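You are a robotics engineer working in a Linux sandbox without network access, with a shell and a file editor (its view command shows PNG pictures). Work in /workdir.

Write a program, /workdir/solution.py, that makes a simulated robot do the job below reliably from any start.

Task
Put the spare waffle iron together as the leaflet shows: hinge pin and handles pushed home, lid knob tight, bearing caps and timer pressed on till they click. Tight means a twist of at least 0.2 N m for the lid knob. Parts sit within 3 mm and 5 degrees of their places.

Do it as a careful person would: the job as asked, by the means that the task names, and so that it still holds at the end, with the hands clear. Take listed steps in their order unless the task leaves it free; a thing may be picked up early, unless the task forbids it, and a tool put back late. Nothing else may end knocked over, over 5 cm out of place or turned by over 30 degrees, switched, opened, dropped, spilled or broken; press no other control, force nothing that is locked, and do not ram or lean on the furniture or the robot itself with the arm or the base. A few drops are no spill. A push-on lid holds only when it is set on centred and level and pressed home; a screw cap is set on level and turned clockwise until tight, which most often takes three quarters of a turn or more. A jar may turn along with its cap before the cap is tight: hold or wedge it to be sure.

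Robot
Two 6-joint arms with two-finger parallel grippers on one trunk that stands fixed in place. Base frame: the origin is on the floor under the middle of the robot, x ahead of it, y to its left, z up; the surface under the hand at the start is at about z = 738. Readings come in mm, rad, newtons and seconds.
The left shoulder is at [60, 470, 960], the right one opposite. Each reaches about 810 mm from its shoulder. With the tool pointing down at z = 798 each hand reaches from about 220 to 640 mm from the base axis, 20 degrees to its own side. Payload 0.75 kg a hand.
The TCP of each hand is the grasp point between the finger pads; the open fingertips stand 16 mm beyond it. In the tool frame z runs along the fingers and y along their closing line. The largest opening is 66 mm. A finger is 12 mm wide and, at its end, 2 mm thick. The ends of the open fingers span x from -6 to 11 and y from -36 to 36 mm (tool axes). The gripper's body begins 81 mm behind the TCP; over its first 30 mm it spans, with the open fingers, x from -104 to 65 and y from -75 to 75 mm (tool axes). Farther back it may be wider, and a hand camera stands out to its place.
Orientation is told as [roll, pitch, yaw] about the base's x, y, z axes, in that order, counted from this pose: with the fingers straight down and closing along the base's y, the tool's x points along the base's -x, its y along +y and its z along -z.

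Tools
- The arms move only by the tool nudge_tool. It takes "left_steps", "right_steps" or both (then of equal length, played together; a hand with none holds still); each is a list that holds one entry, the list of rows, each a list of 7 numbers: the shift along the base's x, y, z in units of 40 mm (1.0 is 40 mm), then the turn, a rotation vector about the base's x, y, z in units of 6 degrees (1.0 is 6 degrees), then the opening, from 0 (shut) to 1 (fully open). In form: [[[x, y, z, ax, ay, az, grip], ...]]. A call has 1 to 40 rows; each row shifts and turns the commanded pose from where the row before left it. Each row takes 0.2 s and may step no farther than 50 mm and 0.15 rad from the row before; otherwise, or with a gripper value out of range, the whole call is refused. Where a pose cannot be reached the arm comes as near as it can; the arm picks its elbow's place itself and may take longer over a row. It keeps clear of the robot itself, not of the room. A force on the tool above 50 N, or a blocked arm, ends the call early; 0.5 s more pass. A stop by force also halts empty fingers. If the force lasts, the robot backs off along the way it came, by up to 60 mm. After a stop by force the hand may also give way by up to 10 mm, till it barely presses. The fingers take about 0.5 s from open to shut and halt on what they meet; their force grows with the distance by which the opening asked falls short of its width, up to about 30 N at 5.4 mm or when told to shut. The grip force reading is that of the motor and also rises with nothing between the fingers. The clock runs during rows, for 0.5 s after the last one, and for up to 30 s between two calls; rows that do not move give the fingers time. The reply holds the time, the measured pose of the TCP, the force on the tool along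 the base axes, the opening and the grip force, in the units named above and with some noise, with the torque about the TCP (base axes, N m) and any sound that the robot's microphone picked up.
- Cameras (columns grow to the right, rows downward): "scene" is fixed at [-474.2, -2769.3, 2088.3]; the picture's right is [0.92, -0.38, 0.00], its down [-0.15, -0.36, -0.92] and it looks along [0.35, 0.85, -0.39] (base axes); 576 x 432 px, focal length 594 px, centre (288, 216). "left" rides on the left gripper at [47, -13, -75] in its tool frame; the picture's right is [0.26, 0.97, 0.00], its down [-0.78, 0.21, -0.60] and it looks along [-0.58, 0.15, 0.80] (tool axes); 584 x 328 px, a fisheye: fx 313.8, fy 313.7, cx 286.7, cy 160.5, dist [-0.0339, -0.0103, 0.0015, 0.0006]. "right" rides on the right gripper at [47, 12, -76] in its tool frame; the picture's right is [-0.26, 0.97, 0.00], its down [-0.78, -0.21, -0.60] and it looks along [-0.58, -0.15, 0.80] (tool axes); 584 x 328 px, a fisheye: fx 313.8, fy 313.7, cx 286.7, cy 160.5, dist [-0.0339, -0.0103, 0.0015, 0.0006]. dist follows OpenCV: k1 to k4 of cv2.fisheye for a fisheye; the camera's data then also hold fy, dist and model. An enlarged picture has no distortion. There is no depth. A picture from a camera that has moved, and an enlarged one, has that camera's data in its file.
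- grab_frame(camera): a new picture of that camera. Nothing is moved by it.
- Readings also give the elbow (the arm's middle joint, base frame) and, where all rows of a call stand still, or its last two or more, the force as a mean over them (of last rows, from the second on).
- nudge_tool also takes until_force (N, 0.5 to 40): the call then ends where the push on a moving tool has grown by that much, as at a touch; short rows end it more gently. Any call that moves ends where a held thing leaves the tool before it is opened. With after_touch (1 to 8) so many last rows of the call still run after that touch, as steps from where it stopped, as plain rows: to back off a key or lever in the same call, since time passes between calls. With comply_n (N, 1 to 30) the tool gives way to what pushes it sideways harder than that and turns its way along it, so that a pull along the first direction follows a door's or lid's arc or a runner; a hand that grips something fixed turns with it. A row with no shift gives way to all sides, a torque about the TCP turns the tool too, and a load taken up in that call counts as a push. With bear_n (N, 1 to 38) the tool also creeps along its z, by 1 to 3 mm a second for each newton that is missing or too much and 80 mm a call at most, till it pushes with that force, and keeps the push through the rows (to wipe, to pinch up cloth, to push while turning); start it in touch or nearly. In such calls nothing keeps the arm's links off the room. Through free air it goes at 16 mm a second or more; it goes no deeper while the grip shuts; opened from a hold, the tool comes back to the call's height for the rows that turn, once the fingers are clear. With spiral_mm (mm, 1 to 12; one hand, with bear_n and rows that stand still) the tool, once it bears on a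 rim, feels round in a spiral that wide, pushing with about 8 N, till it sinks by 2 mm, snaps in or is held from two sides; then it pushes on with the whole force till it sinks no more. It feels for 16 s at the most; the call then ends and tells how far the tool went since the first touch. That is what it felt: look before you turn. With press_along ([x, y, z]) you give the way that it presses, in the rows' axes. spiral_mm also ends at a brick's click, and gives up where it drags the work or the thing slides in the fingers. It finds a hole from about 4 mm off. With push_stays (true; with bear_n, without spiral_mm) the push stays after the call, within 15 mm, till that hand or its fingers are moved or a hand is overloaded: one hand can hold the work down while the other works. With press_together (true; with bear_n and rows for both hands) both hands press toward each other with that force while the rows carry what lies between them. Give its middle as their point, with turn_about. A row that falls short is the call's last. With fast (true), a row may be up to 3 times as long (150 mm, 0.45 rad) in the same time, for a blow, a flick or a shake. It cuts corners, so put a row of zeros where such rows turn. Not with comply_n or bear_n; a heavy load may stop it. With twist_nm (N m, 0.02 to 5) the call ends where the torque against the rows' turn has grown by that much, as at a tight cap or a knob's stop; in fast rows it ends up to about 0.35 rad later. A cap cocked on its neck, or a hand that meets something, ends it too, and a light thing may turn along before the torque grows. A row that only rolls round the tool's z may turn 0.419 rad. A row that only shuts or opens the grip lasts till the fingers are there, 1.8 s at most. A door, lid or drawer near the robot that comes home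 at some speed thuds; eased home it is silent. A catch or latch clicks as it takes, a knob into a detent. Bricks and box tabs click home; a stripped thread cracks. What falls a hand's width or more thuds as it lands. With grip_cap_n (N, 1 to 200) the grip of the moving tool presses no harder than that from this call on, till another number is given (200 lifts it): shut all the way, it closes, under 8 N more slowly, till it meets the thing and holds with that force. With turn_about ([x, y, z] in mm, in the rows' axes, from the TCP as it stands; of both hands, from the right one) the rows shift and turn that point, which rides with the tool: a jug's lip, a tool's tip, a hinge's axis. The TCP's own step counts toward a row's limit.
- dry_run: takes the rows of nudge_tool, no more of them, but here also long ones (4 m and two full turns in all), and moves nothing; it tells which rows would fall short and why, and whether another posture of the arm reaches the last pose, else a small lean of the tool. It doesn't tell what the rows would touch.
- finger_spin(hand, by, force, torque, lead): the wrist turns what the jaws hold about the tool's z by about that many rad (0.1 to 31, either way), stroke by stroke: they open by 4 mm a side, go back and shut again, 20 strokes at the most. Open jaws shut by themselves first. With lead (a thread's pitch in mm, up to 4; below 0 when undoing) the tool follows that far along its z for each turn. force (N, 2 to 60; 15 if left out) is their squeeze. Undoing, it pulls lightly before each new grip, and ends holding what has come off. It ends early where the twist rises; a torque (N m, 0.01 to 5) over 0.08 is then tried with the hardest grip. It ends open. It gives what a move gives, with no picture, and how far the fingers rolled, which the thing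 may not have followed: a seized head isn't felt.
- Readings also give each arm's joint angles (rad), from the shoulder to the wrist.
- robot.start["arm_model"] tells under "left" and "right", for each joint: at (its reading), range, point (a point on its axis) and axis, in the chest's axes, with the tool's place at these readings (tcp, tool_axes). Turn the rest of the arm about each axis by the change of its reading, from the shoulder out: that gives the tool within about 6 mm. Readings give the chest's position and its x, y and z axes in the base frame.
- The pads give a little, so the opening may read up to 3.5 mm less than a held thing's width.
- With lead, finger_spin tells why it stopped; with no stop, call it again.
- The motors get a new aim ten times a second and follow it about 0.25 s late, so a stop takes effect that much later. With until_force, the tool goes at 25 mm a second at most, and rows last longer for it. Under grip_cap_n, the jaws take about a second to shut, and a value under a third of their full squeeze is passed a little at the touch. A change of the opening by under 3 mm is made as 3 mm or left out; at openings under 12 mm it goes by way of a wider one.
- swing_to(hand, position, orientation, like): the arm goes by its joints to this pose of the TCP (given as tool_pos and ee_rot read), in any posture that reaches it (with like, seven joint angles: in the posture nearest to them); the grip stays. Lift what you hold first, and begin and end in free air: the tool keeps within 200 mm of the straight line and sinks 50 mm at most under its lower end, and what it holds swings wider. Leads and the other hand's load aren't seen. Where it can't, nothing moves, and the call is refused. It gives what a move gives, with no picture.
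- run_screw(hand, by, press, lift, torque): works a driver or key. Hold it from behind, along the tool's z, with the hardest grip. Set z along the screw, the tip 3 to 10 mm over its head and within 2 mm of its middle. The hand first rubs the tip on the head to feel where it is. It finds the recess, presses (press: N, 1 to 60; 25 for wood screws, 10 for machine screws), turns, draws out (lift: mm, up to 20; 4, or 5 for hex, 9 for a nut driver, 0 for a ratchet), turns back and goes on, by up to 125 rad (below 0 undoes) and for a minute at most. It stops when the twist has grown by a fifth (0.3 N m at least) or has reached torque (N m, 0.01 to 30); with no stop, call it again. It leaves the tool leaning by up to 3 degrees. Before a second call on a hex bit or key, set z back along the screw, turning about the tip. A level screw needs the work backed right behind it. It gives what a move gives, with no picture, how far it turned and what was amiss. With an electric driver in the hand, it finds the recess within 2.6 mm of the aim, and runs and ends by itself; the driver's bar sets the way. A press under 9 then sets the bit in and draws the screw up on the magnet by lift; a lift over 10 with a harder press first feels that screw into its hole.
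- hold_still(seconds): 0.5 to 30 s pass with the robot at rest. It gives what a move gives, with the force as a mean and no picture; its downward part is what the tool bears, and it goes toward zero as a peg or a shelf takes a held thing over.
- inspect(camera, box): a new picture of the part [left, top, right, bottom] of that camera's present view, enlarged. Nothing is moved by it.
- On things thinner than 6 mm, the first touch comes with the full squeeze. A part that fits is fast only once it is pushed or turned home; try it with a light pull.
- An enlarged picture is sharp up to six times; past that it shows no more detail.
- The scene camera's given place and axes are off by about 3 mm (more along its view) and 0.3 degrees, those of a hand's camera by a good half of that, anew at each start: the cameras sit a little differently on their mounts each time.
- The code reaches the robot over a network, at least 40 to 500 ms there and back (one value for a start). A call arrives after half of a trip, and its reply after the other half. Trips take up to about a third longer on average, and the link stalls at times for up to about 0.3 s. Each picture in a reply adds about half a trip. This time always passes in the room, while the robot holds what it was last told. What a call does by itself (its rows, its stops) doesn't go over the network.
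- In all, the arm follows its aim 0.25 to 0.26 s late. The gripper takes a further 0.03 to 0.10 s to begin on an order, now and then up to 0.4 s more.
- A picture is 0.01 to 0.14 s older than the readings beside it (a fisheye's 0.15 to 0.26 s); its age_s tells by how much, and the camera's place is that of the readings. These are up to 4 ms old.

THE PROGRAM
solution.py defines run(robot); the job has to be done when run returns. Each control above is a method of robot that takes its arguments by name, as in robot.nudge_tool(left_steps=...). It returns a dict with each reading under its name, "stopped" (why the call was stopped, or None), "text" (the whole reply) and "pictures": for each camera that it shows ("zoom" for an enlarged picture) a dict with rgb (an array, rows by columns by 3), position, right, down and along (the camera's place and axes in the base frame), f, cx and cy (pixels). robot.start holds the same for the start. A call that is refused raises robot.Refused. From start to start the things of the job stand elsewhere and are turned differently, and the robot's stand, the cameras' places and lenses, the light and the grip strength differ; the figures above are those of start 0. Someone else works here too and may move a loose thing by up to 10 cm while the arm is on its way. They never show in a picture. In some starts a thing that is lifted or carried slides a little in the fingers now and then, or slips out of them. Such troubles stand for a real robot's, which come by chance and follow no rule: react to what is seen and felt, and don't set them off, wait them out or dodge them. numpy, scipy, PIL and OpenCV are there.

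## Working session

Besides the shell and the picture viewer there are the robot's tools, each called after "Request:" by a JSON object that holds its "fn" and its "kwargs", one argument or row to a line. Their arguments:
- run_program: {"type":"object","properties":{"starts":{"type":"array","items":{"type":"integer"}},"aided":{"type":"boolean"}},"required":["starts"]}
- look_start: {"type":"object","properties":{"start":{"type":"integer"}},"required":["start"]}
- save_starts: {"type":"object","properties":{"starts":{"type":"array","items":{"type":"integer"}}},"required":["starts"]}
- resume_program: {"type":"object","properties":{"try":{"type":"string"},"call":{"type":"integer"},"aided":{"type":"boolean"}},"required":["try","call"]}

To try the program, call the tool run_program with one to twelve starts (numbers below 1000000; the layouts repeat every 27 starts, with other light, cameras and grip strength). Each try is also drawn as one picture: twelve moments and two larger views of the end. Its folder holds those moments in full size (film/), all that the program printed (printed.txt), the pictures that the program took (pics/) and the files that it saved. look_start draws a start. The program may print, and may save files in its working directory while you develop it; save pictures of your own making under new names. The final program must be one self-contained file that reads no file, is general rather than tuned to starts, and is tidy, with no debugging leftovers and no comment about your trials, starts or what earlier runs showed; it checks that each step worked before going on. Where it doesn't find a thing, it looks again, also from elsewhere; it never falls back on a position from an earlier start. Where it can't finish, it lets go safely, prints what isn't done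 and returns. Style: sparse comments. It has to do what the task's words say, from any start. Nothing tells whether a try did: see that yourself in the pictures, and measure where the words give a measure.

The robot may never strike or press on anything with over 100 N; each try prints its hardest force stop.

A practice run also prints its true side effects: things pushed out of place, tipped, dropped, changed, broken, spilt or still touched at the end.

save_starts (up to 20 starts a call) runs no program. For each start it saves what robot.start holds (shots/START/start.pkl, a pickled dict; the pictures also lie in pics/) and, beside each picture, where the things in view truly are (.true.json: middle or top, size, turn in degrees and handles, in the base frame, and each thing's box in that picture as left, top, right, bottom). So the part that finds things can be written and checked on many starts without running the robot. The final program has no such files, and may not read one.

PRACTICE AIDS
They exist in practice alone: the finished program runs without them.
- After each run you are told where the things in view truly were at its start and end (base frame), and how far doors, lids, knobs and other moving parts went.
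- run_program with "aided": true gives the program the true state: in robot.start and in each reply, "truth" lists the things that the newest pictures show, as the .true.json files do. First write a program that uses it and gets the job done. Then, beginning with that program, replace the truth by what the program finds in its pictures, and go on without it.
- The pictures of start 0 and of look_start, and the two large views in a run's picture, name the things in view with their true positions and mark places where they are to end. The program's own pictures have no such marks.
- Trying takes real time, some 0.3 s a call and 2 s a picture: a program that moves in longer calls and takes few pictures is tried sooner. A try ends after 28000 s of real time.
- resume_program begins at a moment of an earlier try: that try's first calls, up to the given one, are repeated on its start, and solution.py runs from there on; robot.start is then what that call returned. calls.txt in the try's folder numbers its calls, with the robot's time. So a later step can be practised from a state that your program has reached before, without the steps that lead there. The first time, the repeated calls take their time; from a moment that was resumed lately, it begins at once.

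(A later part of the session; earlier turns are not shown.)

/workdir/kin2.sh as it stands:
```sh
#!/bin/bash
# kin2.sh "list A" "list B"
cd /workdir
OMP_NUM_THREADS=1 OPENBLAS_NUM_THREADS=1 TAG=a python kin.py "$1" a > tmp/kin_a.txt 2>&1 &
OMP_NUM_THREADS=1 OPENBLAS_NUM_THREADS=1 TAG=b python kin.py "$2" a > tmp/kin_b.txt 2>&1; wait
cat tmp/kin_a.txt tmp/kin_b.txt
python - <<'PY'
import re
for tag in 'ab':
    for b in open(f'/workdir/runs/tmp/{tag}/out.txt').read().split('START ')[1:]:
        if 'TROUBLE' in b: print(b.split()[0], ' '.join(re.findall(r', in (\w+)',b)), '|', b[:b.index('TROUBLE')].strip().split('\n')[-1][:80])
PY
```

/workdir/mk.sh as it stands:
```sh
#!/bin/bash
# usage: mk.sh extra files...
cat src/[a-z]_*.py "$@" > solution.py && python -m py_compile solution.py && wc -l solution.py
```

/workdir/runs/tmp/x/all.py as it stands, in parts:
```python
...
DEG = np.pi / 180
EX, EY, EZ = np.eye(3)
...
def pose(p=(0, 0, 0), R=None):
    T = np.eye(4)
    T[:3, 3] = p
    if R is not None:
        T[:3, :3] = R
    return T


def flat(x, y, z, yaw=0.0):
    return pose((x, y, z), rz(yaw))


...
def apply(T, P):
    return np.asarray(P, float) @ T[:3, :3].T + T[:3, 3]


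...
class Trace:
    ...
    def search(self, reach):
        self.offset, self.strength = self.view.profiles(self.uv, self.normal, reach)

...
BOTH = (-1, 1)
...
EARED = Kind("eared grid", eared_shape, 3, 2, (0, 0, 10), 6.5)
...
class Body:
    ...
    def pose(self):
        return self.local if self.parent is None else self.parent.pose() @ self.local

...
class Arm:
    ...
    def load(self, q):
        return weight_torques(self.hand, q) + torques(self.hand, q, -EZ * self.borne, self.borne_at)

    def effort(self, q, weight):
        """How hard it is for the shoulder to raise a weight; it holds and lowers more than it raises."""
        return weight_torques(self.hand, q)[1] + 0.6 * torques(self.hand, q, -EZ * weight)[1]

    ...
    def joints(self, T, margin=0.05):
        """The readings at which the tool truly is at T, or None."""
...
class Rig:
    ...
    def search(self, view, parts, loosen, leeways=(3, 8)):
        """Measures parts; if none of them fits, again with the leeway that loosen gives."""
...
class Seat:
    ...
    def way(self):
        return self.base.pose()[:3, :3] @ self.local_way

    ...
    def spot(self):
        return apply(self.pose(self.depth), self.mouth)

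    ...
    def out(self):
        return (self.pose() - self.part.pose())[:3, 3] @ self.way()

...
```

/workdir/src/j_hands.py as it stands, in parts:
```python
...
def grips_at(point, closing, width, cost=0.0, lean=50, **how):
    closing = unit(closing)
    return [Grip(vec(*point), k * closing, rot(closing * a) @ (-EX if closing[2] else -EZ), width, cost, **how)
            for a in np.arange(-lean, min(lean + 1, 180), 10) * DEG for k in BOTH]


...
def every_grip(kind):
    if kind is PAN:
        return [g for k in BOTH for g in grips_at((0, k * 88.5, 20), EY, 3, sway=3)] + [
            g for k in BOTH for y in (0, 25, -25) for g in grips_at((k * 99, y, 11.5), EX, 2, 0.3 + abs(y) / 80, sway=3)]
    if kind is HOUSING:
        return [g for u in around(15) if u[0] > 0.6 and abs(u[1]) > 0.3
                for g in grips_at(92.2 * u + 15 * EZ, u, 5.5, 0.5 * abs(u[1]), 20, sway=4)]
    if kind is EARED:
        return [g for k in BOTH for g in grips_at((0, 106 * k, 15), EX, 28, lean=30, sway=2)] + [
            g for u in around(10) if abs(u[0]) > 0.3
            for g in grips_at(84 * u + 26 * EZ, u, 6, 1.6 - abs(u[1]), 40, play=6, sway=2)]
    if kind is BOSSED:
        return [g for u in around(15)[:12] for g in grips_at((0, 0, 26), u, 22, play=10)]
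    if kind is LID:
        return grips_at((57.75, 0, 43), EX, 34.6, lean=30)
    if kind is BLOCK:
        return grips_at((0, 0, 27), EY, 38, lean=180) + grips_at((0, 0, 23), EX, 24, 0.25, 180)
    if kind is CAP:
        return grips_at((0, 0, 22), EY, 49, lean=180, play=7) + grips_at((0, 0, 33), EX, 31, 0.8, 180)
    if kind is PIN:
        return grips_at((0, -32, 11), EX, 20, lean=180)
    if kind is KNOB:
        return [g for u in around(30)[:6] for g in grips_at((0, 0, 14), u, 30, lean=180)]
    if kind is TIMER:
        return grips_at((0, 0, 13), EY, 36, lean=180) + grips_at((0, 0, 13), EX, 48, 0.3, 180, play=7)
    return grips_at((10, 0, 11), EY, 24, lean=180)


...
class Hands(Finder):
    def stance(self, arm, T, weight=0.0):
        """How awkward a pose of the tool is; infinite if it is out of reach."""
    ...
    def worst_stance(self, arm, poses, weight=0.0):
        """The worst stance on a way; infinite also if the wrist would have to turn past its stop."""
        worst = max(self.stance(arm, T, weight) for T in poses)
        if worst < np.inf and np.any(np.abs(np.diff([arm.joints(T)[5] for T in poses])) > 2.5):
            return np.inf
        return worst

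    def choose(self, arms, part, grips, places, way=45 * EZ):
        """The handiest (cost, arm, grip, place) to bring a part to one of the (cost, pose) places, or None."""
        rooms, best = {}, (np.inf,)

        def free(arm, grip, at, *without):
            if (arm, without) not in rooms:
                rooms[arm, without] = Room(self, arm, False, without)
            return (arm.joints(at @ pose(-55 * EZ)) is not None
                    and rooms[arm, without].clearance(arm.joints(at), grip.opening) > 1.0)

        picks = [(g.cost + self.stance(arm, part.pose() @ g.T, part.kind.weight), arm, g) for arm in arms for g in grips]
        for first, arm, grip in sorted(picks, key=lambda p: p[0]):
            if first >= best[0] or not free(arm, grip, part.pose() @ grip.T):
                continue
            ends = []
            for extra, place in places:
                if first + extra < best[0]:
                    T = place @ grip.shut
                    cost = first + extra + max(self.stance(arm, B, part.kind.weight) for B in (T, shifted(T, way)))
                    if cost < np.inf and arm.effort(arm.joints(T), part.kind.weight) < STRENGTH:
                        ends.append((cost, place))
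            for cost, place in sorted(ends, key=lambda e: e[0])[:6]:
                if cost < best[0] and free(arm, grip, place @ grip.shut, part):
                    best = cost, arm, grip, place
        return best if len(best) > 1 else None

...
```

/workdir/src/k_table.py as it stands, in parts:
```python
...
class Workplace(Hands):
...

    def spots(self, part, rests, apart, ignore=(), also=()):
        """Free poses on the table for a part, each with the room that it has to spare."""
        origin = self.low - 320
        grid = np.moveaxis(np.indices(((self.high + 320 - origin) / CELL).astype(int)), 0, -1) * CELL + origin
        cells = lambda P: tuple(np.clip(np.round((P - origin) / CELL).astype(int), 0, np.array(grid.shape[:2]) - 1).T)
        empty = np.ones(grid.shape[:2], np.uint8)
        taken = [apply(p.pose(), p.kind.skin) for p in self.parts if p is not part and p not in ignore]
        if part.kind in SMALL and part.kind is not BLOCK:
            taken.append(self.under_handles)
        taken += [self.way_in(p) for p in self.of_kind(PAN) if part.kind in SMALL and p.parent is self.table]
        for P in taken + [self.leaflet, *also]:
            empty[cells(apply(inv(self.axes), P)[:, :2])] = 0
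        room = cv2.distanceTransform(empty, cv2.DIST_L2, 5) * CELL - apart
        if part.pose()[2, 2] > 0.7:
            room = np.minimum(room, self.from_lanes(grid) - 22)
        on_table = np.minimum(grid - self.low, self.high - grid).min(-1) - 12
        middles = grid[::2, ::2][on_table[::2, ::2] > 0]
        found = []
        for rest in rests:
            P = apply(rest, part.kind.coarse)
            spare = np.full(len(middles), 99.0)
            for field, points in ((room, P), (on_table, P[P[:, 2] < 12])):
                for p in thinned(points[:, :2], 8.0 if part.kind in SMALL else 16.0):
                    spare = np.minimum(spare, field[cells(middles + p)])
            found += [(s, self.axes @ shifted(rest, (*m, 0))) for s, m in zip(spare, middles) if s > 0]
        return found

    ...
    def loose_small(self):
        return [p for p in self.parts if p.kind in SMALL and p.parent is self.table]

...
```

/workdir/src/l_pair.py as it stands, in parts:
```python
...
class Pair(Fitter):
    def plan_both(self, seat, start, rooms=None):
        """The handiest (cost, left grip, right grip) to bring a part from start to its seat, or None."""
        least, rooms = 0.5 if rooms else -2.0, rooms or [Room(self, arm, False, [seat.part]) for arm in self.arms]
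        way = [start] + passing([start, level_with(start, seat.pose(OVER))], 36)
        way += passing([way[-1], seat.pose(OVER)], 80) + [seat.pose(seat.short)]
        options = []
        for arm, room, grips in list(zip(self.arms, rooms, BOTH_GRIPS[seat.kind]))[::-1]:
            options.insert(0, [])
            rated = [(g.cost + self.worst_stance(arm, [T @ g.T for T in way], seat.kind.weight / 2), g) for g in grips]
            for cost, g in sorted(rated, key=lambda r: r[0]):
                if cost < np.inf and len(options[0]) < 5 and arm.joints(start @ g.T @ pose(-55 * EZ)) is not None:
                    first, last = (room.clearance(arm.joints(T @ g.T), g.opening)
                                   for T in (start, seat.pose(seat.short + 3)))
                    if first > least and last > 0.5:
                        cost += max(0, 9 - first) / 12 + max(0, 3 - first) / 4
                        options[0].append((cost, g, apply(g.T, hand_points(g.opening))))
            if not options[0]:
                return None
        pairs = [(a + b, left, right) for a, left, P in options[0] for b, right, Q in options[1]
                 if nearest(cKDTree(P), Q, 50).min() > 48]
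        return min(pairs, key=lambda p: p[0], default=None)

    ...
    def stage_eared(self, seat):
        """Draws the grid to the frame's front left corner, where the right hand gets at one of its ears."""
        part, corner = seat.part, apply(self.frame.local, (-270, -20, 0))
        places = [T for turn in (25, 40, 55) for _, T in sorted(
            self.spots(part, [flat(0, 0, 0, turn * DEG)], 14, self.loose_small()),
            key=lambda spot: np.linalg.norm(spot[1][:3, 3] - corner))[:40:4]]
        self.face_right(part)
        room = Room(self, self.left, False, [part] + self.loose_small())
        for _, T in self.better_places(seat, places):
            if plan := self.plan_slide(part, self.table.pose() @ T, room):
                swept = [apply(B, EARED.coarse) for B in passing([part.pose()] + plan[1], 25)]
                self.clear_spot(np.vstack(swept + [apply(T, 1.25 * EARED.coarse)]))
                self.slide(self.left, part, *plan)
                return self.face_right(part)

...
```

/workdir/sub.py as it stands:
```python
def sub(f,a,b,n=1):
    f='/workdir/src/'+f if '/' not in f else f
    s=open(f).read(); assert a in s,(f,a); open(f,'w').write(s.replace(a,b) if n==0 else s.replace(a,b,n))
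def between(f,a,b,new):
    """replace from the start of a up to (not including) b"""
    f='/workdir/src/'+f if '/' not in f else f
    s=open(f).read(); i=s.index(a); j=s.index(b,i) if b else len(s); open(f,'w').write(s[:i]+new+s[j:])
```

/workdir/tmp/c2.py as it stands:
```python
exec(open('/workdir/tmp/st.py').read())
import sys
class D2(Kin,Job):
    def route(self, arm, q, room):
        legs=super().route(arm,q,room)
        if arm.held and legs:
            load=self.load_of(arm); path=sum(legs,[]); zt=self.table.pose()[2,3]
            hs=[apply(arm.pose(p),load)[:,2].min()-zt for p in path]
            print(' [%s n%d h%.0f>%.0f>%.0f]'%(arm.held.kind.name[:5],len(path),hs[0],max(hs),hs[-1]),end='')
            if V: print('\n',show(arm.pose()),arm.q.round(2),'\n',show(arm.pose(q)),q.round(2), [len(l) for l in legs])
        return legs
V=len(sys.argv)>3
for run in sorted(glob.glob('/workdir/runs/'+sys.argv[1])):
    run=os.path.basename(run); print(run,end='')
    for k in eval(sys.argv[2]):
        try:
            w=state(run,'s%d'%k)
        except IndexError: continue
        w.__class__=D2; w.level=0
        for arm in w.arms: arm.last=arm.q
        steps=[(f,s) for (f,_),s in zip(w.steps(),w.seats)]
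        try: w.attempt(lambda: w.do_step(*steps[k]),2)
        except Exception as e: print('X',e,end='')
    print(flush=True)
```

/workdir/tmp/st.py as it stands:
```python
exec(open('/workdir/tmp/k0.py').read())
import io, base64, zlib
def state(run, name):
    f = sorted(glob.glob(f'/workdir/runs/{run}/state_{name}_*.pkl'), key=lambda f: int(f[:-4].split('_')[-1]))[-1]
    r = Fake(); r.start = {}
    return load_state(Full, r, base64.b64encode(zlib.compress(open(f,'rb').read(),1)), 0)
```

```bash
cd /workdir; cp -r src tmp/src_bak15; cat > tmp/p.py <<'EOF'
from sub import *
sub('k_table.py','''    def spots(self, part, rests, apart, ignore=(), also=()):
        """Free poses on the table for a part, each with the room that it has to spare."""''','''    def spots(self, part, rests, apart, ignore=(), also=(), from_edge=12):
        """Free poses on the table for a part, each with the room that it has to spare."""''')
sub('k_table.py','self.high - grid).min(-1) - 12\n','self.high - grid).min(-1) - from_edge\n')
sub('l_pair.py','''            rated = [(g.cost + self.worst_stance(arm, [T @ g.T for T in way], seat.kind.weight / 2), g) for g in grips]
''','''            rated = [(g.cost + self.worst_stance(arm, [T @ g.T for T in way], seat.kind.weight / 2), g)
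                     for g in grips if arm.joints(way[-1] @ g.T) is not None]
''')
sub('l_pair.py','''apply(self.frame.local, (-270, -20, 0))
        places = [T for turn in (25, 40, 55) for _, T in sorted(
            self.spots(part, [flat(0, 0, 0, turn * DEG)], 14, self.loose_small()),
            key=lambda spot: np.linalg.norm(spot[1][:3, 3] - corner))[:40:4]]''','''apply(self.frame.local, (-295, -20, 0))
        places = [T for turn in (30, 42, 52, 62) for _, T in sorted(
            self.spots(part, [flat(0, 0, 0, turn * DEG)], 14, self.loose_small(), from_edge=-20),
            key=lambda spot: np.linalg.norm(spot[1][:3, 3] - corner))[self.tries % 3:78:3]]''')
sub('j_hands.py','''        return [g for k in BOTH for g in grips_at((0, k * 88.5, 20), EY, 3, sway=3)] + [
            g for k in BOTH for y in (0, 25, -25) for g in grips_at((k * 99, y, 11.5), EX, 2, 0.3 + abs(y) / 80, sway=3)]''','''        return [g for k in BOTH for g in grips_at((0, k * 88.5, 20), EY, 3, sway=3)] + [
            g for k in BOTH for y in (0, 25, -25)
            for g in grips_at((k * 99, y, 11.5), EX, 2, 0.3 + abs(y) / 80, sway=3)]''')
sub('j_hands.py','''        picks = [(g.cost + self.stance(arm, part.pose() @ g.T, part.kind.weight), arm, g) for arm in arms for g in grips]''','''        picks = [(g.cost + self.stance(arm, part.pose() @ g.T, part.kind.weight), arm, g)
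                 for arm in arms for g in grips]''')
EOF
PYTHONPATH=. python tmp/p.py; cat tmp/k0.py | head -30; (time OMP_NUM_THREADS=1 TAG=y python tmp/c2.py "060_start7*" "[7]" > tmp/o1.txt 2>&1) 2>&1 | grep real & (time OMP_NUM_THREADS=1 python tmp/c2.py "060_start[1256]*" "[7]" > tmp/o2.txt 2>&1) 2>&1 | grep real; wait; cat tmp/o1.txt tmp/o2.txt
```

```text
import pickle,os,sys,glob,traceback
sys.path.insert(0,'/workdir')
from topview import truth_of
TR={s:truth_of(s) for s in range(27)}
src=''.join(open(f).read() for f in sorted(glob.glob('/workdir/src/[a-z]_*.py'))+['/workdir/src/dev_log.py','/workdir/src/dev_kin.py'])
D='/workdir/runs/tmp/'+os.environ.get('TAG','x'); os.makedirs(D,exist_ok=True); os.chdir(D); open('all.py','w').write(src)
exec(compile(src,'all.py','exec'))
Arm.learn=lambda self:None
Top=globals().get('Job',Workplace)
class Dev(Kin,Job): pass
class Fake:
    class Refused(Exception): pass
def world(s):
    f=Fake(); f.start=pickle.load(open(f'/workdir/shots/{s}/start.pkl','rb')); w=Dev(f)
    T=true_parts(dict(truth=TR[s])); zt=T[0][1][2,3]; w.table.local[2,3]=zt
    for k,P,t in T: w.parts.append(Part(w.belief,k,w.table,shifted(P,(0,0,-zt)),spread(3,3,.15,.05,.05,1)))
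    w.leaflet=apply(w.of_kind(FRAME)[0].pose(),crust(corners(pm(260),(135,345),(0,275)),12.0))
    return w
real	1m28.948s
real	2m37.145s
060_start70   both eared [371. 157.] -42 2.9 (-53, 40, 17, 10.8) (0, 30, 6, 10.2)
060_start71   both eared [346. 221.] -28 2.9 (-41, 40, 17, 11.0) (0, 30, 6, 10.9)
060_start72
060_start74   both eared [365. 225.] -37 3.2 (-53, 40, 17, 10.6) (0, 30, 6, 11.1)
060_start76   both eared [345. 239.] -29 3.2 (-53, 40, 17, 10.6) (0, 30, 6, 11.2)
060_start17   both eared [344. 216.] -27 2.9 (-41, 40, 17, 11.2) (0, 30, 6, 10.8)
060_start22   both eared [344. 220.] -29 2.9 (-53, 40, 17, 10.8) (0, 30, 6, 10.9)
060_start54   both eared [349. 203.] -32 3.0 (-41, 40, 17, 11.2) (0, 20, 7, 10.9)
060_start59   both eared [419. 144.] -50 3.1 (-64, 40, 17, 11.2) (0, 30, 7, 10.3)
060_start61   both eared [359. 158.] -37 2.9 (-41, 40, 17, 11.1) (0, 20, 4, 10.3)
060_start63   both eared [337. 186.] -33 3.7 (-28, 40, 17, 11.3) (0, 10, 4, 11.0)
060_start66   both eared [338. 217.] -26 2.7 (-41, 40, 17, 11.0) (0, 30, 6, 10.7)
```

```bash
cd /workdir; cat > tmp/c5.py <<'EOF'
exec(open('/workdir/tmp/st.py').read())
import sys,re
for run in sorted(glob.glob('/workdir/runs/060_start*')+glob.glob('/workdir/runs/05[3-9]_start*')):
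    run=os.path.basename(run)
    try: w=state(run,'s7')
    except Exception: continue
    txt=open(f'/workdir/runs/{run}/out.txt').read()
    a=re.search(r'attempt done=7 .* c(\d+)',txt); b=re.search(r'attempt done=8 .* c(\d+)',txt)
    if not a or not b: continue
    M=[m for m in pickle.load(open(f'/workdir/runs/{run}/moves.pkl','rb')) if int(a[1])<=m['n']<=int(b[1]) and m['hand']=='right']
    print(run[2:], '%.1f'%max(w.right.effort(m['q'],EARED.weight/2) for m in M), int(b[1])-int(a[1]), end=' | ')
EOF
python tmp/c5.py
```

```text
5_start100 10.6 100 | 5_start21 10.3 82 | 5_start26 10.8 83 | 5_start37 10.4 81 | 5_start40 10.7 82 | 5_start46 10.5 101 | 5_start54 10.0 82 | 5_start56 10.5 81 | 5_start57 10.2 79 | 5_start67 10.0 99 | 5_start73 10.6 129 | 5_start75 10.3 78 | 8_start54 10.1 137 | 8_start58 10.3 123 | 8_start59 11.0 78 | 8_start60 10.2 85 | 8_start61 11.2 80 | 8_start62 11.0 76 | 8_start63 10.9 82 | 8_start64 10.6 103 | 8_start65 11.3 106 | 8_start66 9.9 81 | 8_start68 10.9 81 | 8_start69 11.3 80 | 0_start17 11.1 102 | 0_start22 10.9 87 | 0_start54 10.3 78 | 0_start59 10.6 81 | 0_start61 11.2 146 | 0_start63 11.0 128 | 0_start66 9.8 76 | 0_start70 11.5 92 | 0_start71 11.2 79 | 0_start76 11.2 80 | 
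```

```bash
cd /workdir; ./mk.sh src/dev_log.py exp14.py; cat exp14.py; (nohup ./kin2.sh "range(0,27,2)" "range(1,27,2)" > tmp/kin_all.txt 2>&1 &)
```

```text
3863 solution.py

def run(robot):
    w = Full(Spy(robot)); w.moves = []
    full_run(w, w.work)
```

Request:
{"fn": "run_program", "kwargs": {
  "starts": [74,72,70,76,61,77,78,79,80,81,82,83],
  "aided": true
}}

```text
start 74: the program ran to its end; ended at 2258 s after 1209 calls; force stops 0; side effects: none; picture: runs/064_start74/film.png
truly, at the start (base frame, mm): waffle iron frame middle [599.0, -130.0, 791.0], turned -99.0 degrees; drip pan middle [609.0, -583.0, 755.0], turned -131.0 degrees; bearing block middle [303.0, -196.0, 759.0], turned -36.0 degrees; bearing block middle [413.0, -4.0, 759.0], turned 95.0 degrees; iron housing middle [398.0, 265.0, 763.0], turned -96.0 degrees; eared waffle grid middle [674.0, 191.0, 751.0], turned 84.0 degrees; bossed waffle grid middle [723.0, 400.0, 768.0], turned 159.0 degrees; iron lid middle [321.0, -485.0, 762.0], turned -94.0 degrees; hinge pin middle [386.0, -192.0, 749.0], turned 86.0 degrees; iron handle middle [385.0, -259.0, 749.0], turned -14.0 degrees; iron handle middle [614.0, -380.0, 749.0], turned -29.0 degrees; bearing cap middle [306.0, 8.0, 757.0], turned -61.0 degrees; bearing cap middle [387.0, -104.0, 757.0], turned -99.0 degrees; lid knob middle [298.0, -72.0, 749.0], turned 51.0 degrees; clip-on timer middle [453.0, -85.0, 749.0], turned -98.0 degrees
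truly, at the end (base frame, mm): waffle iron frame middle [340.0, -121.0, 791.0], turned -98.0 degrees; drip pan middle [339.0, -122.0, 773.0], turned -98.0 degrees; bearing block middle [319.0, -270.0, 851.0], turned 82.0 degrees; iron housing middle [335.0, -161.0, 869.0], turned -98.0 degrees; eared waffle grid middle [341.0, -120.0, 861.0], turned 82.0 degrees; bossed waffle grid middle [342.0, -119.0, 896.0], turned 107.0 degrees; iron lid middle [332.0, -182.0, 897.0], turned -98.0 degrees; hinge pin middle [343.0, -3.0, 884.0], turned -98.0 degrees; iron handle middle [309.0, -339.0, 864.0], turned -98.0 degrees; iron handle middle [309.0, -339.0, 896.0], turned -98.0 degrees; bearing cap middle [362.0, 27.0, 861.0], turned -98.0 degrees; bearing cap middle [319.0, -270.0, 861.0], turned -98.0 degrees; clip-on timer middle [333.0, -178.0, 920.0], turned -99.0 degrees
truly, parts that move: high chair tray turns from 0 (shut) to 95 (open) degrees: -0 at the start, -0 to -0 on the way, -0 at the end
Trying again: the bossed grid is too far out to be lifted.

start 72: the program ran to its end; ended at 2415 s after 1332 calls; force stops 0; side effects: none; picture: runs/064_start72/film.png
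truly, at the start (base frame, mm): waffle iron frame middle [599.0, -189.0, 785.0], turned -95.0 degrees; drip pan middle [669.0, -645.0, 749.0], turned -51.0 degrees; bearing block middle [437.0, -125.0, 753.0], turned -71.0 degrees; bearing block middle [383.0, -76.0, 753.0], turned -163.0 degrees; iron housing middle [380.0, 204.0, 758.0], turned -94.0 degrees; eared waffle grid middle [621.0, 95.0, 746.0], turned -96.0 degrees; bossed waffle grid middle [696.0, 302.0, 762.0], turned -8.0 degrees; iron lid middle [359.0, -578.0, 756.0], turned -92.0 degrees; hinge pin middle [400.0, -207.0, 743.0], turned -51.0 degrees; iron handle middle [270.0, -289.0, 743.0], turned -43.0 degrees; iron handle middle [532.0, -427.0, 743.0], turned 164.0 degrees; bearing cap middle [352.0, -319.0, 751.0], turned -11.0 degrees; bearing cap middle [306.0, -73.0, 751.0], turned 163.0 degrees; lid knob middle [310.0, -142.0, 744.0], turned -134.0 degrees; clip-on timer middle [424.0, -303.0, 743.0], turned -154.0 degrees
truly, at the end (base frame, mm): waffle iron frame middle [353.0, -136.0, 785.0], turned -95.0 degrees; drip pan middle [353.0, -136.0, 767.0], turned 85.0 degrees; bearing block middle [340.0, -286.0, 845.0], turned 85.0 degrees; bearing block middle [365.0, 14.0, 845.0], turned 85.0 degrees; iron housing middle [349.0, -176.0, 863.0], turned -95.0 degrees; eared waffle grid middle [353.0, -135.0, 855.0], turned -94.0 degrees; bossed waffle grid middle [353.0, -134.0, 891.0], turned -54.0 degrees; iron lid middle [347.0, -197.0, 892.0], turned -95.0 degrees; hinge pin middle [350.0, -19.0, 879.0], turned -95.0 degrees; iron handle middle [334.0, -356.0, 859.0], turned -95.0 degrees; iron handle middle [334.0, -355.0, 890.0], turned -95.0 degrees; bearing cap middle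 [340.0, -286.0, 855.0], turned 85.0 degrees; bearing cap middle [365.0, 13.0, 855.0], turned 85.0 degrees; lid knob middle [353.0, -134.0, 914.0], turned -159.0 degrees; clip-on timer middle [348.0, -193.0, 914.0], turned -95.0 degrees
truly, parts that move: high chair tray turns from 0 (shut) to 95 (open) degrees: -0 at the start, -0 to -0 on the way, -0 at the end
Trying again: the bearing cap is not where it was.
Trying again: the left hand does not reach.

start 70: the program ran to its end; ended at 2460 s after 1361 calls; force stops 0; side effects: none; picture: runs/064_start70/film.png
truly, at the start (base frame, mm): waffle iron frame middle [616.0, -162.0, 799.0], turned -94.0 degrees; drip pan middle [598.0, -672.0, 763.0], turned -3.0 degrees; bearing block middle [408.0, -106.0, 767.0], turned 27.0 degrees; bearing block middle [337.0, -53.0, 767.0], turned -94.0 degrees; iron housing middle [391.0, 234.0, 771.0], turned -96.0 degrees; eared waffle grid middle [636.0, 134.0, 759.0], turned -93.0 degrees; bossed waffle grid middle [756.0, 351.0, 776.0], turned 146.0 degrees; iron lid middle [350.0, -552.0, 770.0], turned -92.0 degrees; hinge pin middle [434.0, -305.0, 757.0], turned -112.0 degrees; iron handle middle [507.0, -428.0, 757.0], turned -63.0 degrees; iron handle middle [664.0, -429.0, 757.0], turned 78.0 degrees; bearing cap middle [325.0, -242.0, 765.0], turned 76.0 degrees; bearing cap middle [340.0, -106.0, 765.0], turned -103.0 degrees; lid knob middle [311.0, -162.0, 757.0], turned -68.0 degrees; clip-on timer middle [386.0, -179.0, 757.0], turned 143.0 degrees
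truly, at the end (base frame, mm): waffle iron frame middle [379.0, -132.0, 799.0], turned -93.0 degrees; drip pan middle [378.0, -133.0, 781.0], turned 88.0 degrees; bearing block middle [386.0, 18.0, 859.0], turned 87.0 degrees; bearing block middle [372.0, -282.0, 859.0], turned 87.0 degrees; iron housing middle [377.0, -173.0, 877.0], turned -93.0 degrees; eared waffle grid middle [379.0, -132.0, 869.0], turned -93.0 degrees; bossed waffle grid middle [379.0, -131.0, 905.0], turned 68.0 degrees; iron lid middle [377.0, -194.0, 906.0], turned -92.0 degrees; hinge pin middle [371.0, -15.0, 893.0], turned -93.0 degrees; iron handle middle [369.0, -353.0, 873.0], turned -93.0 degrees; iron handle middle [370.0, -353.0, 904.0], turned -93.0 degrees; bearing cap middle [372.0, -282.0, 869.0], turned 88.0 degrees; bearing cap middle [385.0, 18.0, 869.0], turned 87.0 degrees; lid knob middle [379.0, -131.0, 928.0], turned -84.0 degrees; clip-on timer middle [377.0, -190.0, 928.0], turned -93.0 degrees
truly, parts that move: high chair tray turns from 0 (shut) to 95 (open) degrees: -0 at the start, -0 to -0 on the way, -0 at the end
Trying again: the bearing cap is not where it was.
Trying again: the bossed grid is too far out to be lifted.
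Trying again: the bossed grid is too far out to be lifted.

start 76: the program ran to its end; ended at 2434 s after 1347 calls; force stops 0; side effects: none; picture: runs/064_start76/film.png
truly, at the start (base frame, mm): waffle iron frame middle [615.0, -151.0, 801.0], turned -91.0 degrees; drip pan middle [694.0, -622.0, 765.0], turned -114.0 degrees; bearing block middle [449.0, -39.0, 769.0], turned -43.0 degrees; bearing block middle [347.0, -273.0, 769.0], turned 32.0 degrees; iron housing middle [387.0, 245.0, 774.0], turned -87.0 degrees; eared waffle grid middle [632.0, 145.0, 762.0], turned -91.0 degrees; bossed waffle grid middle [646.0, 377.0, 778.0], turned 116.0 degrees; iron lid middle [374.0, -553.0, 772.0], turned -90.0 degrees; hinge pin middle [373.0, -323.0, 759.0], turned 90.0 degrees; iron handle middle [642.0, -411.0, 759.0], turned -27.0 degrees; iron handle middle [554.0, -408.0, 759.0], turned -80.0 degrees; bearing cap middle [391.0, -21.0, 767.0], turned -13.0 degrees; bearing cap middle [457.0, -249.0, 767.0], turned 138.0 degrees; lid knob middle [284.0, -186.0, 760.0], turned -87.0 degrees; clip-on timer middle [377.0, -204.0, 759.0], turned 120.0 degrees
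truly, at the end (base frame, mm): waffle iron frame middle [371.0, -124.0, 801.0], turned -91.0 degrees; drip pan middle [371.0, -125.0, 783.0], turned -91.0 degrees; bearing block middle [375.0, 26.0, 861.0], turned -91.0 degrees; bearing block middle [368.0, -274.0, 861.0], turned -91.0 degrees; iron housing middle [371.0, -165.0, 880.0], turned -91.0 degrees; eared waffle grid middle [371.0, -124.0, 871.0], turned -92.0 degrees; bossed waffle grid middle [372.0, -124.0, 907.0], turned 173.0 degrees; iron lid middle [370.0, -186.0, 908.0], turned -91.0 degrees; hinge pin middle [361.0, -8.0, 895.0], turned -91.0 degrees; iron handle middle [366.0, -345.0, 906.0], turned -91.0 degrees; iron handle middle [366.0, -345.0, 875.0], turned -91.0 degrees; bearing cap middle [375.0, 26.0, 871.0], turned 89.0 degrees; bearing cap middle [368.0, -274.0, 871.0], turned -91.0 degrees; lid knob middle [372.0, -124.0, 930.0], turned -98.0 degrees; clip-on timer middle [370.0, -182.0, 930.0], turned -91.0 degrees
truly, parts that move: high chair tray turns from 0 (shut) to 95 (open) degrees: -0 at the start, -0 to -0 on the way, -0 at the end
Trying again: the hinge pin slipped out.
Trying again: the bearing block is not where it was.
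Trying again: the housing slipped out.
Trying again: the bossed grid slipped out.

start 61: the program ran to its end; ended at 2621 s after 1327 calls; force stops 0; side effects: none; picture: runs/064_start61/film.png
truly, at the start (base frame, mm): waffle iron frame middle [626.0, -63.0, 789.0], turned -88.0 degrees; drip pan middle [749.0, -523.0, 753.0], turned 115.0 degrees; bearing block middle [473.0, 48.0, 757.0], turned 44.0 degrees; bearing block middle [476.0, -40.0, 757.0], turned -113.0 degrees; iron housing middle [381.0, 319.0, 761.0], turned -92.0 degrees; eared waffle grid middle [633.0, 212.0, 749.0], turned -89.0 degrees; bossed waffle grid middle [725.0, 408.0, 766.0], turned 0.0 degrees; iron lid middle [420.0, -496.0, 760.0], turned -90.0 degrees; hinge pin middle [323.0, -167.0, 747.0], turned -9.0 degrees; iron handle middle [411.0, -219.0, 747.0], turned 132.0 degrees; iron handle middle [581.0, -342.0, 747.0], turned -41.0 degrees; bearing cap middle [345.0, 5.0, 755.0], turned -80.0 degrees; bearing cap middle [374.0, -58.0, 755.0], turned 144.0 degrees; lid knob middle [281.0, 52.0, 747.0], turned -7.0 degrees; clip-on timer middle [434.0, -140.0, 747.0], turned -72.0 degrees
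truly, at the end (base frame, mm): waffle iron frame middle [374.0, -128.0, 789.0], turned -90.0 degrees; drip pan middle [373.0, -128.0, 771.0], turned 90.0 degrees; bearing block middle [373.0, 23.0, 849.0], turned 90.0 degrees; bearing block middle [375.0, -277.0, 849.0], turned 90.0 degrees; iron housing middle [374.0, -168.0, 867.0], turned -90.0 degrees; eared waffle grid middle [373.0, -126.0, 859.0], turned -90.0 degrees; bossed waffle grid middle [374.0, -125.0, 895.0], turned -52.0 degrees; iron lid middle [374.0, -189.0, 896.0], turned -90.0 degrees; hinge pin middle [360.0, -11.0, 882.0], turned -89.0 degrees; iron handle middle [375.0, -348.0, 863.0], turned -90.0 degrees; iron handle middle [375.0, -347.0, 894.0], turned -90.0 degrees; bearing cap middle [373.0, 22.0, 859.0], turned -90.0 degrees; bearing cap middle [375.0, -278.0, 859.0], turned 91.0 degrees; lid knob middle [374.0, -125.0, 918.0], turned -25.0 degrees; clip-on timer middle [374.0, -184.0, 918.0], turned -89.0 degrees
truly, parts that move: high chair tray turns from 0 (shut) to 95 (open) degrees: -0 at the start, -0 to -0 on the way, -0 at the end

start 77: the program ran to its end; ended at 2532 s after 1538 calls; force stops 0; side effects: none; picture: runs/064_start77/film.png
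truly, at the start (base frame, mm): waffle iron frame middle [597.0, -172.0, 789.0], turned -89.0 degrees; drip pan middle [677.0, -580.0, 753.0], turned 143.0 degrees; bearing block middle [443.0, -343.0, 757.0], turned -176.0 degrees; bearing block middle [443.0, -58.0, 757.0], turned -133.0 degrees; iron housing middle [378.0, 196.0, 761.0], turned -91.0 degrees; eared waffle grid middle [614.0, 120.0, 749.0], turned -92.0 degrees; bossed waffle grid middle [669.0, 347.0, 766.0], turned 25.0 degrees; iron lid middle [384.0, -603.0, 760.0], turned -98.0 degrees; hinge pin middle [301.0, -261.0, 747.0], turned -85.0 degrees; iron handle middle [448.0, -262.0, 747.0], turned -88.0 degrees; iron handle middle [363.0, -202.0, 747.0], turned -176.0 degrees; bearing cap middle [312.0, -80.0, 755.0], turned 126.0 degrees; bearing cap middle [385.0, -145.0, 755.0], turned 111.0 degrees; lid knob middle [278.0, -323.0, 747.0], turned 122.0 degrees; clip-on timer middle [270.0, -165.0, 747.0], turned 59.0 degrees
truly, at the end (base frame, mm): waffle iron frame middle [388.0, -146.0, 789.0], turned -84.0 degrees; drip pan middle [388.0, -147.0, 771.0], turned -84.0 degrees; bearing block middle [373.0, 3.0, 849.0], turned 96.0 degrees; iron housing middle [392.0, -186.0, 867.0], turned -84.0 degrees; eared waffle grid middle [387.0, -145.0, 859.0], turned -84.0 degrees; bossed waffle grid middle [388.0, -144.0, 894.0], turned -44.0 degrees; iron lid middle [395.0, -207.0, 895.0], turned -84.0 degrees; hinge pin middle [362.0, -31.0, 882.0], turned -16.0 degrees; iron handle middle [410.0, -365.0, 862.0], turned -84.0 degrees; iron handle middle [411.0, -365.0, 894.0], turned -84.0 degrees; bearing cap middle [373.0, 3.0, 859.0], turned 96.0 degrees; clip-on timer middle [394.0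, -202.0, 918.0], turned -84.0 degrees
truly, parts that move: high chair tray turns from 0 (shut) to 95 (open) degrees: -0 at the start, -0 to -0 on the way, -0 at the end
Trying again: the frame is not where it was.

start 78: the program ran to its end; ended at 2645 s after 1316 calls; force stops 0; side effects: none; picture: runs/064_start78/film.png
truly, at the start (base frame, mm): waffle iron frame middle [633.0, -211.0, 801.0], turned -84.0 degrees; drip pan middle [691.0, -685.0, 765.0], turned -79.0 degrees; bearing block middle [437.0, -111.0, 769.0], turned -101.0 degrees; bearing block middle [483.0, -187.0, 769.0], turned -83.0 degrees; iron housing middle [367.0, 201.0, 774.0], turned -83.0 degrees; eared waffle grid middle [614.0, 105.0, 762.0], turned -84.0 degrees; bossed waffle grid middle [598.0, 346.0, 778.0], turned -77.0 degrees; iron lid middle [440.0, -622.0, 772.0], turned -85.0 degrees; hinge pin middle [359.0, -319.0, 759.0], turned -109.0 degrees; iron handle middle [478.0, -350.0, 759.0], turned -101.0 degrees; iron handle middle [589.0, -448.0, 759.0], turned -9.0 degrees; bearing cap middle [454.0, -45.0, 767.0], turned -74.0 degrees; bearing cap middle [315.0, -118.0, 767.0], turned -178.0 degrees; lid knob middle [429.0, -172.0, 760.0], turned 180.0 degrees; clip-on timer middle [705.0, -468.0, 759.0], turned -68.0 degrees
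truly, at the end (base frame, mm): waffle iron frame middle [397.0, -137.0, 801.0], turned -84.0 degrees; drip pan middle [398.0, -136.0, 783.0], turned -84.0 degrees; bearing block middle [383.0, 12.0, 861.0], turned -85.0 degrees; iron housing middle [402.0, -178.0, 880.0], turned -85.0 degrees; eared waffle grid middle [398.0, -137.0, 871.0], turned -84.0 degrees; bossed waffle grid middle [397.0, -137.0, 907.0], turned -165.0 degrees; iron lid middle [404.0, -199.0, 908.0], turned -85.0 degrees; hinge pin middle [373.0, -23.0, 895.0], turned -84.0 degrees; iron handle middle [419.0, -358.0, 875.0], turned -85.0 degrees; iron handle middle [419.0, -357.0, 906.0], turned -85.0 degrees; bearing cap middle [383.0, 12.0, 871.0], turned 95.0 degrees; lid knob middle [397.0, -137.0, 930.0], turned -127.0 degrees; clip-on timer middle [404.0, -194.0, 930.0], turned -85.0 degrees
truly, parts that move: high chair tray turns from 0 (shut) to 95 (open) degrees: -0 at the start, -0 to -0 on the way, -0 at the end

start 79: the program ran to its end; ended at 1775 s after 849 calls; force stops 0; side effects: none; picture: runs/064_start79/film.png
truly, at the start (base frame, mm): waffle iron frame middle [619.0, -230.0, 797.0], turned -92.0 degrees; drip pan middle [689.0, -692.0, 761.0], turned 6.0 degrees; bearing block middle [559.0, 180.0, 765.0], turned -174.0 degrees; bearing block middle [453.0, -147.0, 765.0], turned -77.0 degrees; iron housing middle [397.0, 122.0, 770.0], turned -95.0 degrees; eared waffle grid middle [651.0, 49.0, 758.0], turned -93.0 degrees; bossed waffle grid middle [734.0, 281.0, 774.0], turned 121.0 degrees; iron lid middle [373.0, -629.0, 768.0], turned -95.0 degrees; hinge pin middle [329.0, -317.0, 755.0], turned 128.0 degrees; iron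 handle middle [422.0, -311.0, 755.0], turned 120.0 degrees; iron handle middle [506.0, -720.0, 755.0], turned -92.0 degrees; bearing cap middle [386.0, -159.0, 763.0], turned -112.0 degrees; bearing cap middle [305.0, -216.0, 763.0], turned 163.0 degrees; lid knob middle [365.0, -221.0, 756.0], turned -153.0 degrees; clip-on timer middle [618.0, -463.0, 755.0], turned 82.0 degrees
truly, at the end (base frame, mm): waffle iron frame middle [619.0, -230.0, 797.0], turned -92.0 degrees; drip pan middle [689.0, -692.0, 761.0], turned 6.0 degrees; bearing block middle [559.0, 180.0, 765.0], turned -174.0 degrees; bearing block middle [453.0, -147.0, 765.0], turned -77.0 degrees; iron housing middle [397.0, 122.0, 770.0], turned -95.0 degrees; eared waffle grid middle [651.0, 49.0, 758.0], turned -93.0 degrees; bossed waffle grid middle [734.0, 281.0, 774.0], turned 121.0 degrees; iron lid middle [373.0, -629.0, 768.0], turned -95.0 degrees; hinge pin middle [329.0, -317.0, 755.0], turned 128.0 degrees; iron handle middle [422.0, -311.0, 755.0], turned 120.0 degrees; iron handle middle [506.0, -720.0, 755.0], turned -92.0 degrees; bearing cap middle [386.0, -159.0, 763.0], turned -112.0 degrees; bearing cap middle [305.0, -216.0, 763.0], turned 163.0 degrees; lid knob middle [365.0, -221.0, 756.0], turned -153.0 degrees; clip-on timer middle [618.0, -463.0, 755.0], turned 82.0 degrees
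truly, parts that move: high chair tray turns from 0 (shut) to 95 (open) degrees: -0 at the start, -0 to -0 on the way, -0 at the end

start 80: the program ran to its end; ended at 2396 s after 1262 calls; force stops 0; side effects: none; picture: runs/064_start80/film.png
truly, at the start (base frame, mm): waffle iron frame middle [639.0, -233.0, 795.0], turned -90.0 degrees; drip pan middle [706.0, -733.0, 759.0], turned -134.0 degrees; bearing block middle [479.0, -287.0, 763.0], turned -92.0 degrees; bearing block middle [469.0, -169.0, 763.0], turned -13.0 degrees; iron housing middle [399.0, 173.0, 767.0], turned -90.0 degrees; eared waffle grid middle [644.0, 44.0, 755.0], turned -91.0 degrees; bossed waffle grid middle [716.0, 267.0, 771.0], turned -88.0 degrees; iron lid middle [398.0, -610.0, 766.0], turned -88.0 degrees; hinge pin middle [365.0, -285.0, 753.0], turned -26.0 degrees; iron handle middle [551.0, -477.0, 753.0], turned -69.0 degrees; iron handle middle [691.0, -496.0, 753.0], turned -54.0 degrees; bearing cap middle [408.0, -146.0, 761.0], turned 93.0 degrees; bearing cap middle [384.0, -92.0, 761.0], turned -97.0 degrees; lid knob middle [331.0, -370.0, 753.0], turned -118.0 degrees; clip-on timer middle [429.0, -379.0, 753.0], turned 14.0 degrees
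truly, at the end (base frame, mm): waffle iron frame middle [401.0, -126.0, 795.0], turned -91.0 degrees; drip pan middle [400.0, -126.0, 777.0], turned -91.0 degrees; iron housing middle [400.0, -166.0, 873.0], turned -91.0 degrees; eared waffle grid middle [401.0, -125.0, 865.0], turned -91.0 degrees; bossed waffle grid middle [402.0, -124.0, 900.0], turned -117.0 degrees; iron lid middle [400.0, -187.0, 901.0], turned -91.0 degrees; hinge pin middle [391.0, -9.0, 888.0], turned -91.0 degrees; iron handle middle [396.0, -347.0, 868.0], turned -92.0 degrees; iron handle middle [397.0, -346.0, 900.0], turned -91.0 degrees; bearing cap middle [404.0, 24.0, 865.0], turned 88.0 degrees; bearing cap middle [398.0, -276.0, 865.0], turned -92.0 degrees; clip-on timer middle [400.0, -183.0, 924.0], turned -91.0 degrees
truly, parts that move: high chair tray turns from 0 (shut) to 95 (open) degrees: -0 at the start, -0 to -0 on the way, -0 at the end
Trying again: the bearing block is not where it was.
Trying again: the bossed grid is too far out to be lifted.

start 81: the program ran to its end; ended at 2566 s after 1285 calls; force stops 0; side effects: none; picture: runs/064_start81/film.png
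truly, at the start (base frame, mm): waffle iron frame middle [591.0, -114.0, 790.0], turned -84.0 degrees; drip pan middle [762.0, -538.0, 754.0], turned -130.0 degrees; bearing block middle [337.0, -168.0, 758.0], turned -98.0 degrees; bearing block middle [457.0, -283.0, 758.0], turned 61.0 degrees; iron housing middle [337.0, 285.0, 762.0], turned 95.0 degrees; eared waffle grid middle [585.0, 185.0, 750.0], turned -87.0 degrees; bossed waffle grid middle [655.0, 441.0, 767.0], turned -12.0 degrees; iron lid middle [451.0, -560.0, 761.0], turned -77.0 degrees; hinge pin middle [332.0, -308.0, 748.0], turned -157.0 degrees; iron handle middle [393.0, -88.0, 748.0], turned -22.0 degrees; iron handle middle [699.0, -331.0, 748.0], turned -7.0 degrees; bearing cap middle [373.0, 3.0, 756.0], turned -58.0 degrees; bearing cap middle [272.0, -40.0, 756.0], turned 150.0 degrees; lid knob middle [310.0, -113.0, 748.0], turned -140.0 degrees; clip-on timer middle [423.0, -191.0, 748.0], turned -64.0 degrees
truly, at the end (base frame, mm): waffle iron frame middle [390.0, -133.0, 790.0], turned -85.0 degrees; drip pan middle [390.0, -132.0, 772.0], turned -85.0 degrees; bearing block middle [376.0, 17.0, 850.0], turned 95.0 degrees; iron housing middle [394.0, -172.0, 868.0], turned -85.0 degrees; eared waffle grid middle [390.0, -132.0, 860.0], turned -84.0 degrees; bossed waffle grid middle [390.0, -132.0, 895.0], turned -116.0 degrees; iron lid middle [396.0, -193.0, 896.0], turned -85.0 degrees; hinge pin middle [367.0, -17.0, 883.0], turned -84.0 degrees; bearing cap middle [404.0, -282.0, 860.0], turned 96.0 degrees; bearing cap middle [376.0, 17.0, 860.0], turned 95.0 degrees; lid knob middle [390.0, -132.0, 919.0], turned -150.0 degrees; clip-on timer middle [396.0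, -189.0, 918.0], turned -85.0 degrees
truly, parts that move: high chair tray turns from 0 (shut) to 95 (open) degrees: -0 at the start, -0 to -0 on the way, -0 at the end

start 82: the program ran to its end; ended at 2418 s after 1348 calls; force stops 0; side effects: none; picture: runs/064_start82/film.png
truly, at the start (base frame, mm): waffle iron frame middle [635.0, -116.0, 795.0], turned -85.0 degrees; drip pan middle [701.0, -567.0, 759.0], turned 25.0 degrees; bearing block middle [434.0, -18.0, 763.0], turned -117.0 degrees; bearing block middle [462.0, -115.0, 763.0], turned -97.0 degrees; iron housing middle [371.0, 271.0, 767.0], turned -84.0 degrees; eared waffle grid middle [628.0, 184.0, 755.0], turned -86.0 degrees; bossed waffle grid middle [669.0, 393.0, 772.0], turned -89.0 degrees; iron lid middle [447.0, -562.0, 766.0], turned -86.0 degrees; hinge pin middle [456.0, -183.0, 753.0], turned -80.0 degrees; iron handle middle [457.0, -282.0, 753.0], turned -134.0 degrees; iron handle middle [742.0, -358.0, 753.0], turned 100.0 degrees; bearing cap middle [363.0, -200.0, 761.0], turned -23.0 degrees; bearing cap middle [391.0, -82.0, 761.0], turned -168.0 degrees; lid knob middle [329.0, -304.0, 753.0], turned 129.0 degrees; clip-on timer middle [313.0, -25.0, 753.0], turned -69.0 degrees
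truly, at the end (base frame, mm): waffle iron frame middle [422.0, -113.0, 795.0], turned -96.0 degrees; drip pan middle [423.0, -113.0, 777.0], turned 84.0 degrees; iron housing middle [419.0, -153.0, 873.0], turned -96.0 degrees; eared waffle grid middle [423.0, -111.0, 865.0], turned -96.0 degrees; iron lid middle [416.0, -174.0, 901.0], turned -96.0 degrees; hinge pin middle [421.0, 5.0, 888.0], turned -96.0 degrees; iron handle middle [400.0, -332.0, 868.0], turned -96.0 degrees; iron handle middle [400.0, -332.0, 900.0], turned -96.0 degrees; bearing cap middle [407.0, -262.0, 865.0], turned 85.0 degrees; bearing cap middle [437.0, 36.0, 865.0], turned 84.0 degrees; lid knob middle [424.0, -111.0, 924.0], turned 122.0 degrees; clip-on timer middle [417.0, -170.0, 923.0], turned -96.0 degrees
truly, parts that move: high chair tray turns from 0 (shut) to 95 (open) degrees: -0 at the start, -0 to -0 on the way, -0 at the end
Trying again: the drip pan is not where it was.
Trying again: the housing slipped out.
Trying again: the right hand does not reach.

start 83: the program ran to its end; ended at 2369 s after 1266 calls; force stops 0; side effects: none; picture: runs/064_start83/film.png
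truly, at the start (base frame, mm): waffle iron frame middle [586.0, -157.0, 796.0], turned -91.0 degrees; drip pan middle [635.0, -626.0, 760.0], turned -34.0 degrees; bearing block middle [375.0, -37.0, 764.0], turned -154.0 degrees; bearing block middle [265.0, -93.0, 764.0], turned 77.0 degrees; iron housing middle [377.0, 255.0, 768.0], turned -89.0 degrees; eared waffle grid middle [610.0, 142.0, 756.0], turned -91.0 degrees; bossed waffle grid middle [697.0, 367.0, 773.0], turned -17.0 degrees; iron lid middle [370.0, -579.0, 767.0], turned -95.0 degrees; hinge pin middle [408.0, -232.0, 754.0], turned -179.0 degrees; iron handle middle [656.0, -404.0, 754.0], turned -153.0 degrees; iron handle middle [540.0, -387.0, 754.0], turned 31.0 degrees; bearing cap middle [436.0, -104.0, 762.0], turned -120.0 degrees; bearing cap middle [309.0, -152.0, 762.0], turned 5.0 degrees; lid knob middle [301.0, -216.0, 754.0], turned -180.0 degrees; clip-on timer middle [343.0, -273.0, 754.0], turned -162.0 degrees
truly, at the end (base frame, mm): waffle iron frame middle [363.0, -136.0, 796.0], turned -91.0 degrees; drip pan middle [363.0, -136.0, 778.0], turned 89.0 degrees; bearing block middle [366.0, 14.0, 856.0], turned 89.0 degrees; bearing block middle [360.0, -286.0, 856.0], turned 89.0 degrees; iron housing middle [362.0, -176.0, 874.0], turned -91.0 degrees; eared waffle grid middle [363.0, -134.0, 866.0], turned -91.0 degrees; bossed waffle grid middle [363.0, -134.0, 901.0], turned -76.0 degrees; iron lid middle [362.0, -197.0, 902.0], turned -91.0 degrees; hinge pin middle [352.0, -19.0, 889.0], turned -91.0 degrees; iron handle middle [358.0, -356.0, 901.0], turned -92.0 degrees; iron handle middle [359.0, -356.0, 869.0], turned -91.0 degrees; bearing cap middle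 [366.0, 14.0, 866.0], turned 89.0 degrees; bearing cap middle [360.0, -286.0, 866.0], turned 90.0 degrees; lid knob middle [363.0, -134.0, 925.0], turned 159.0 degrees; clip-on timer middle [362.0, -193.0, 925.0], turned -91.0 degrees
truly, parts that move: high chair tray turns from 0 (shut) to 95 (open) degrees: -0 at the start, -0 to -0 on the way, -0 at the end
Trying again: the hands do not both get at the housing.
```

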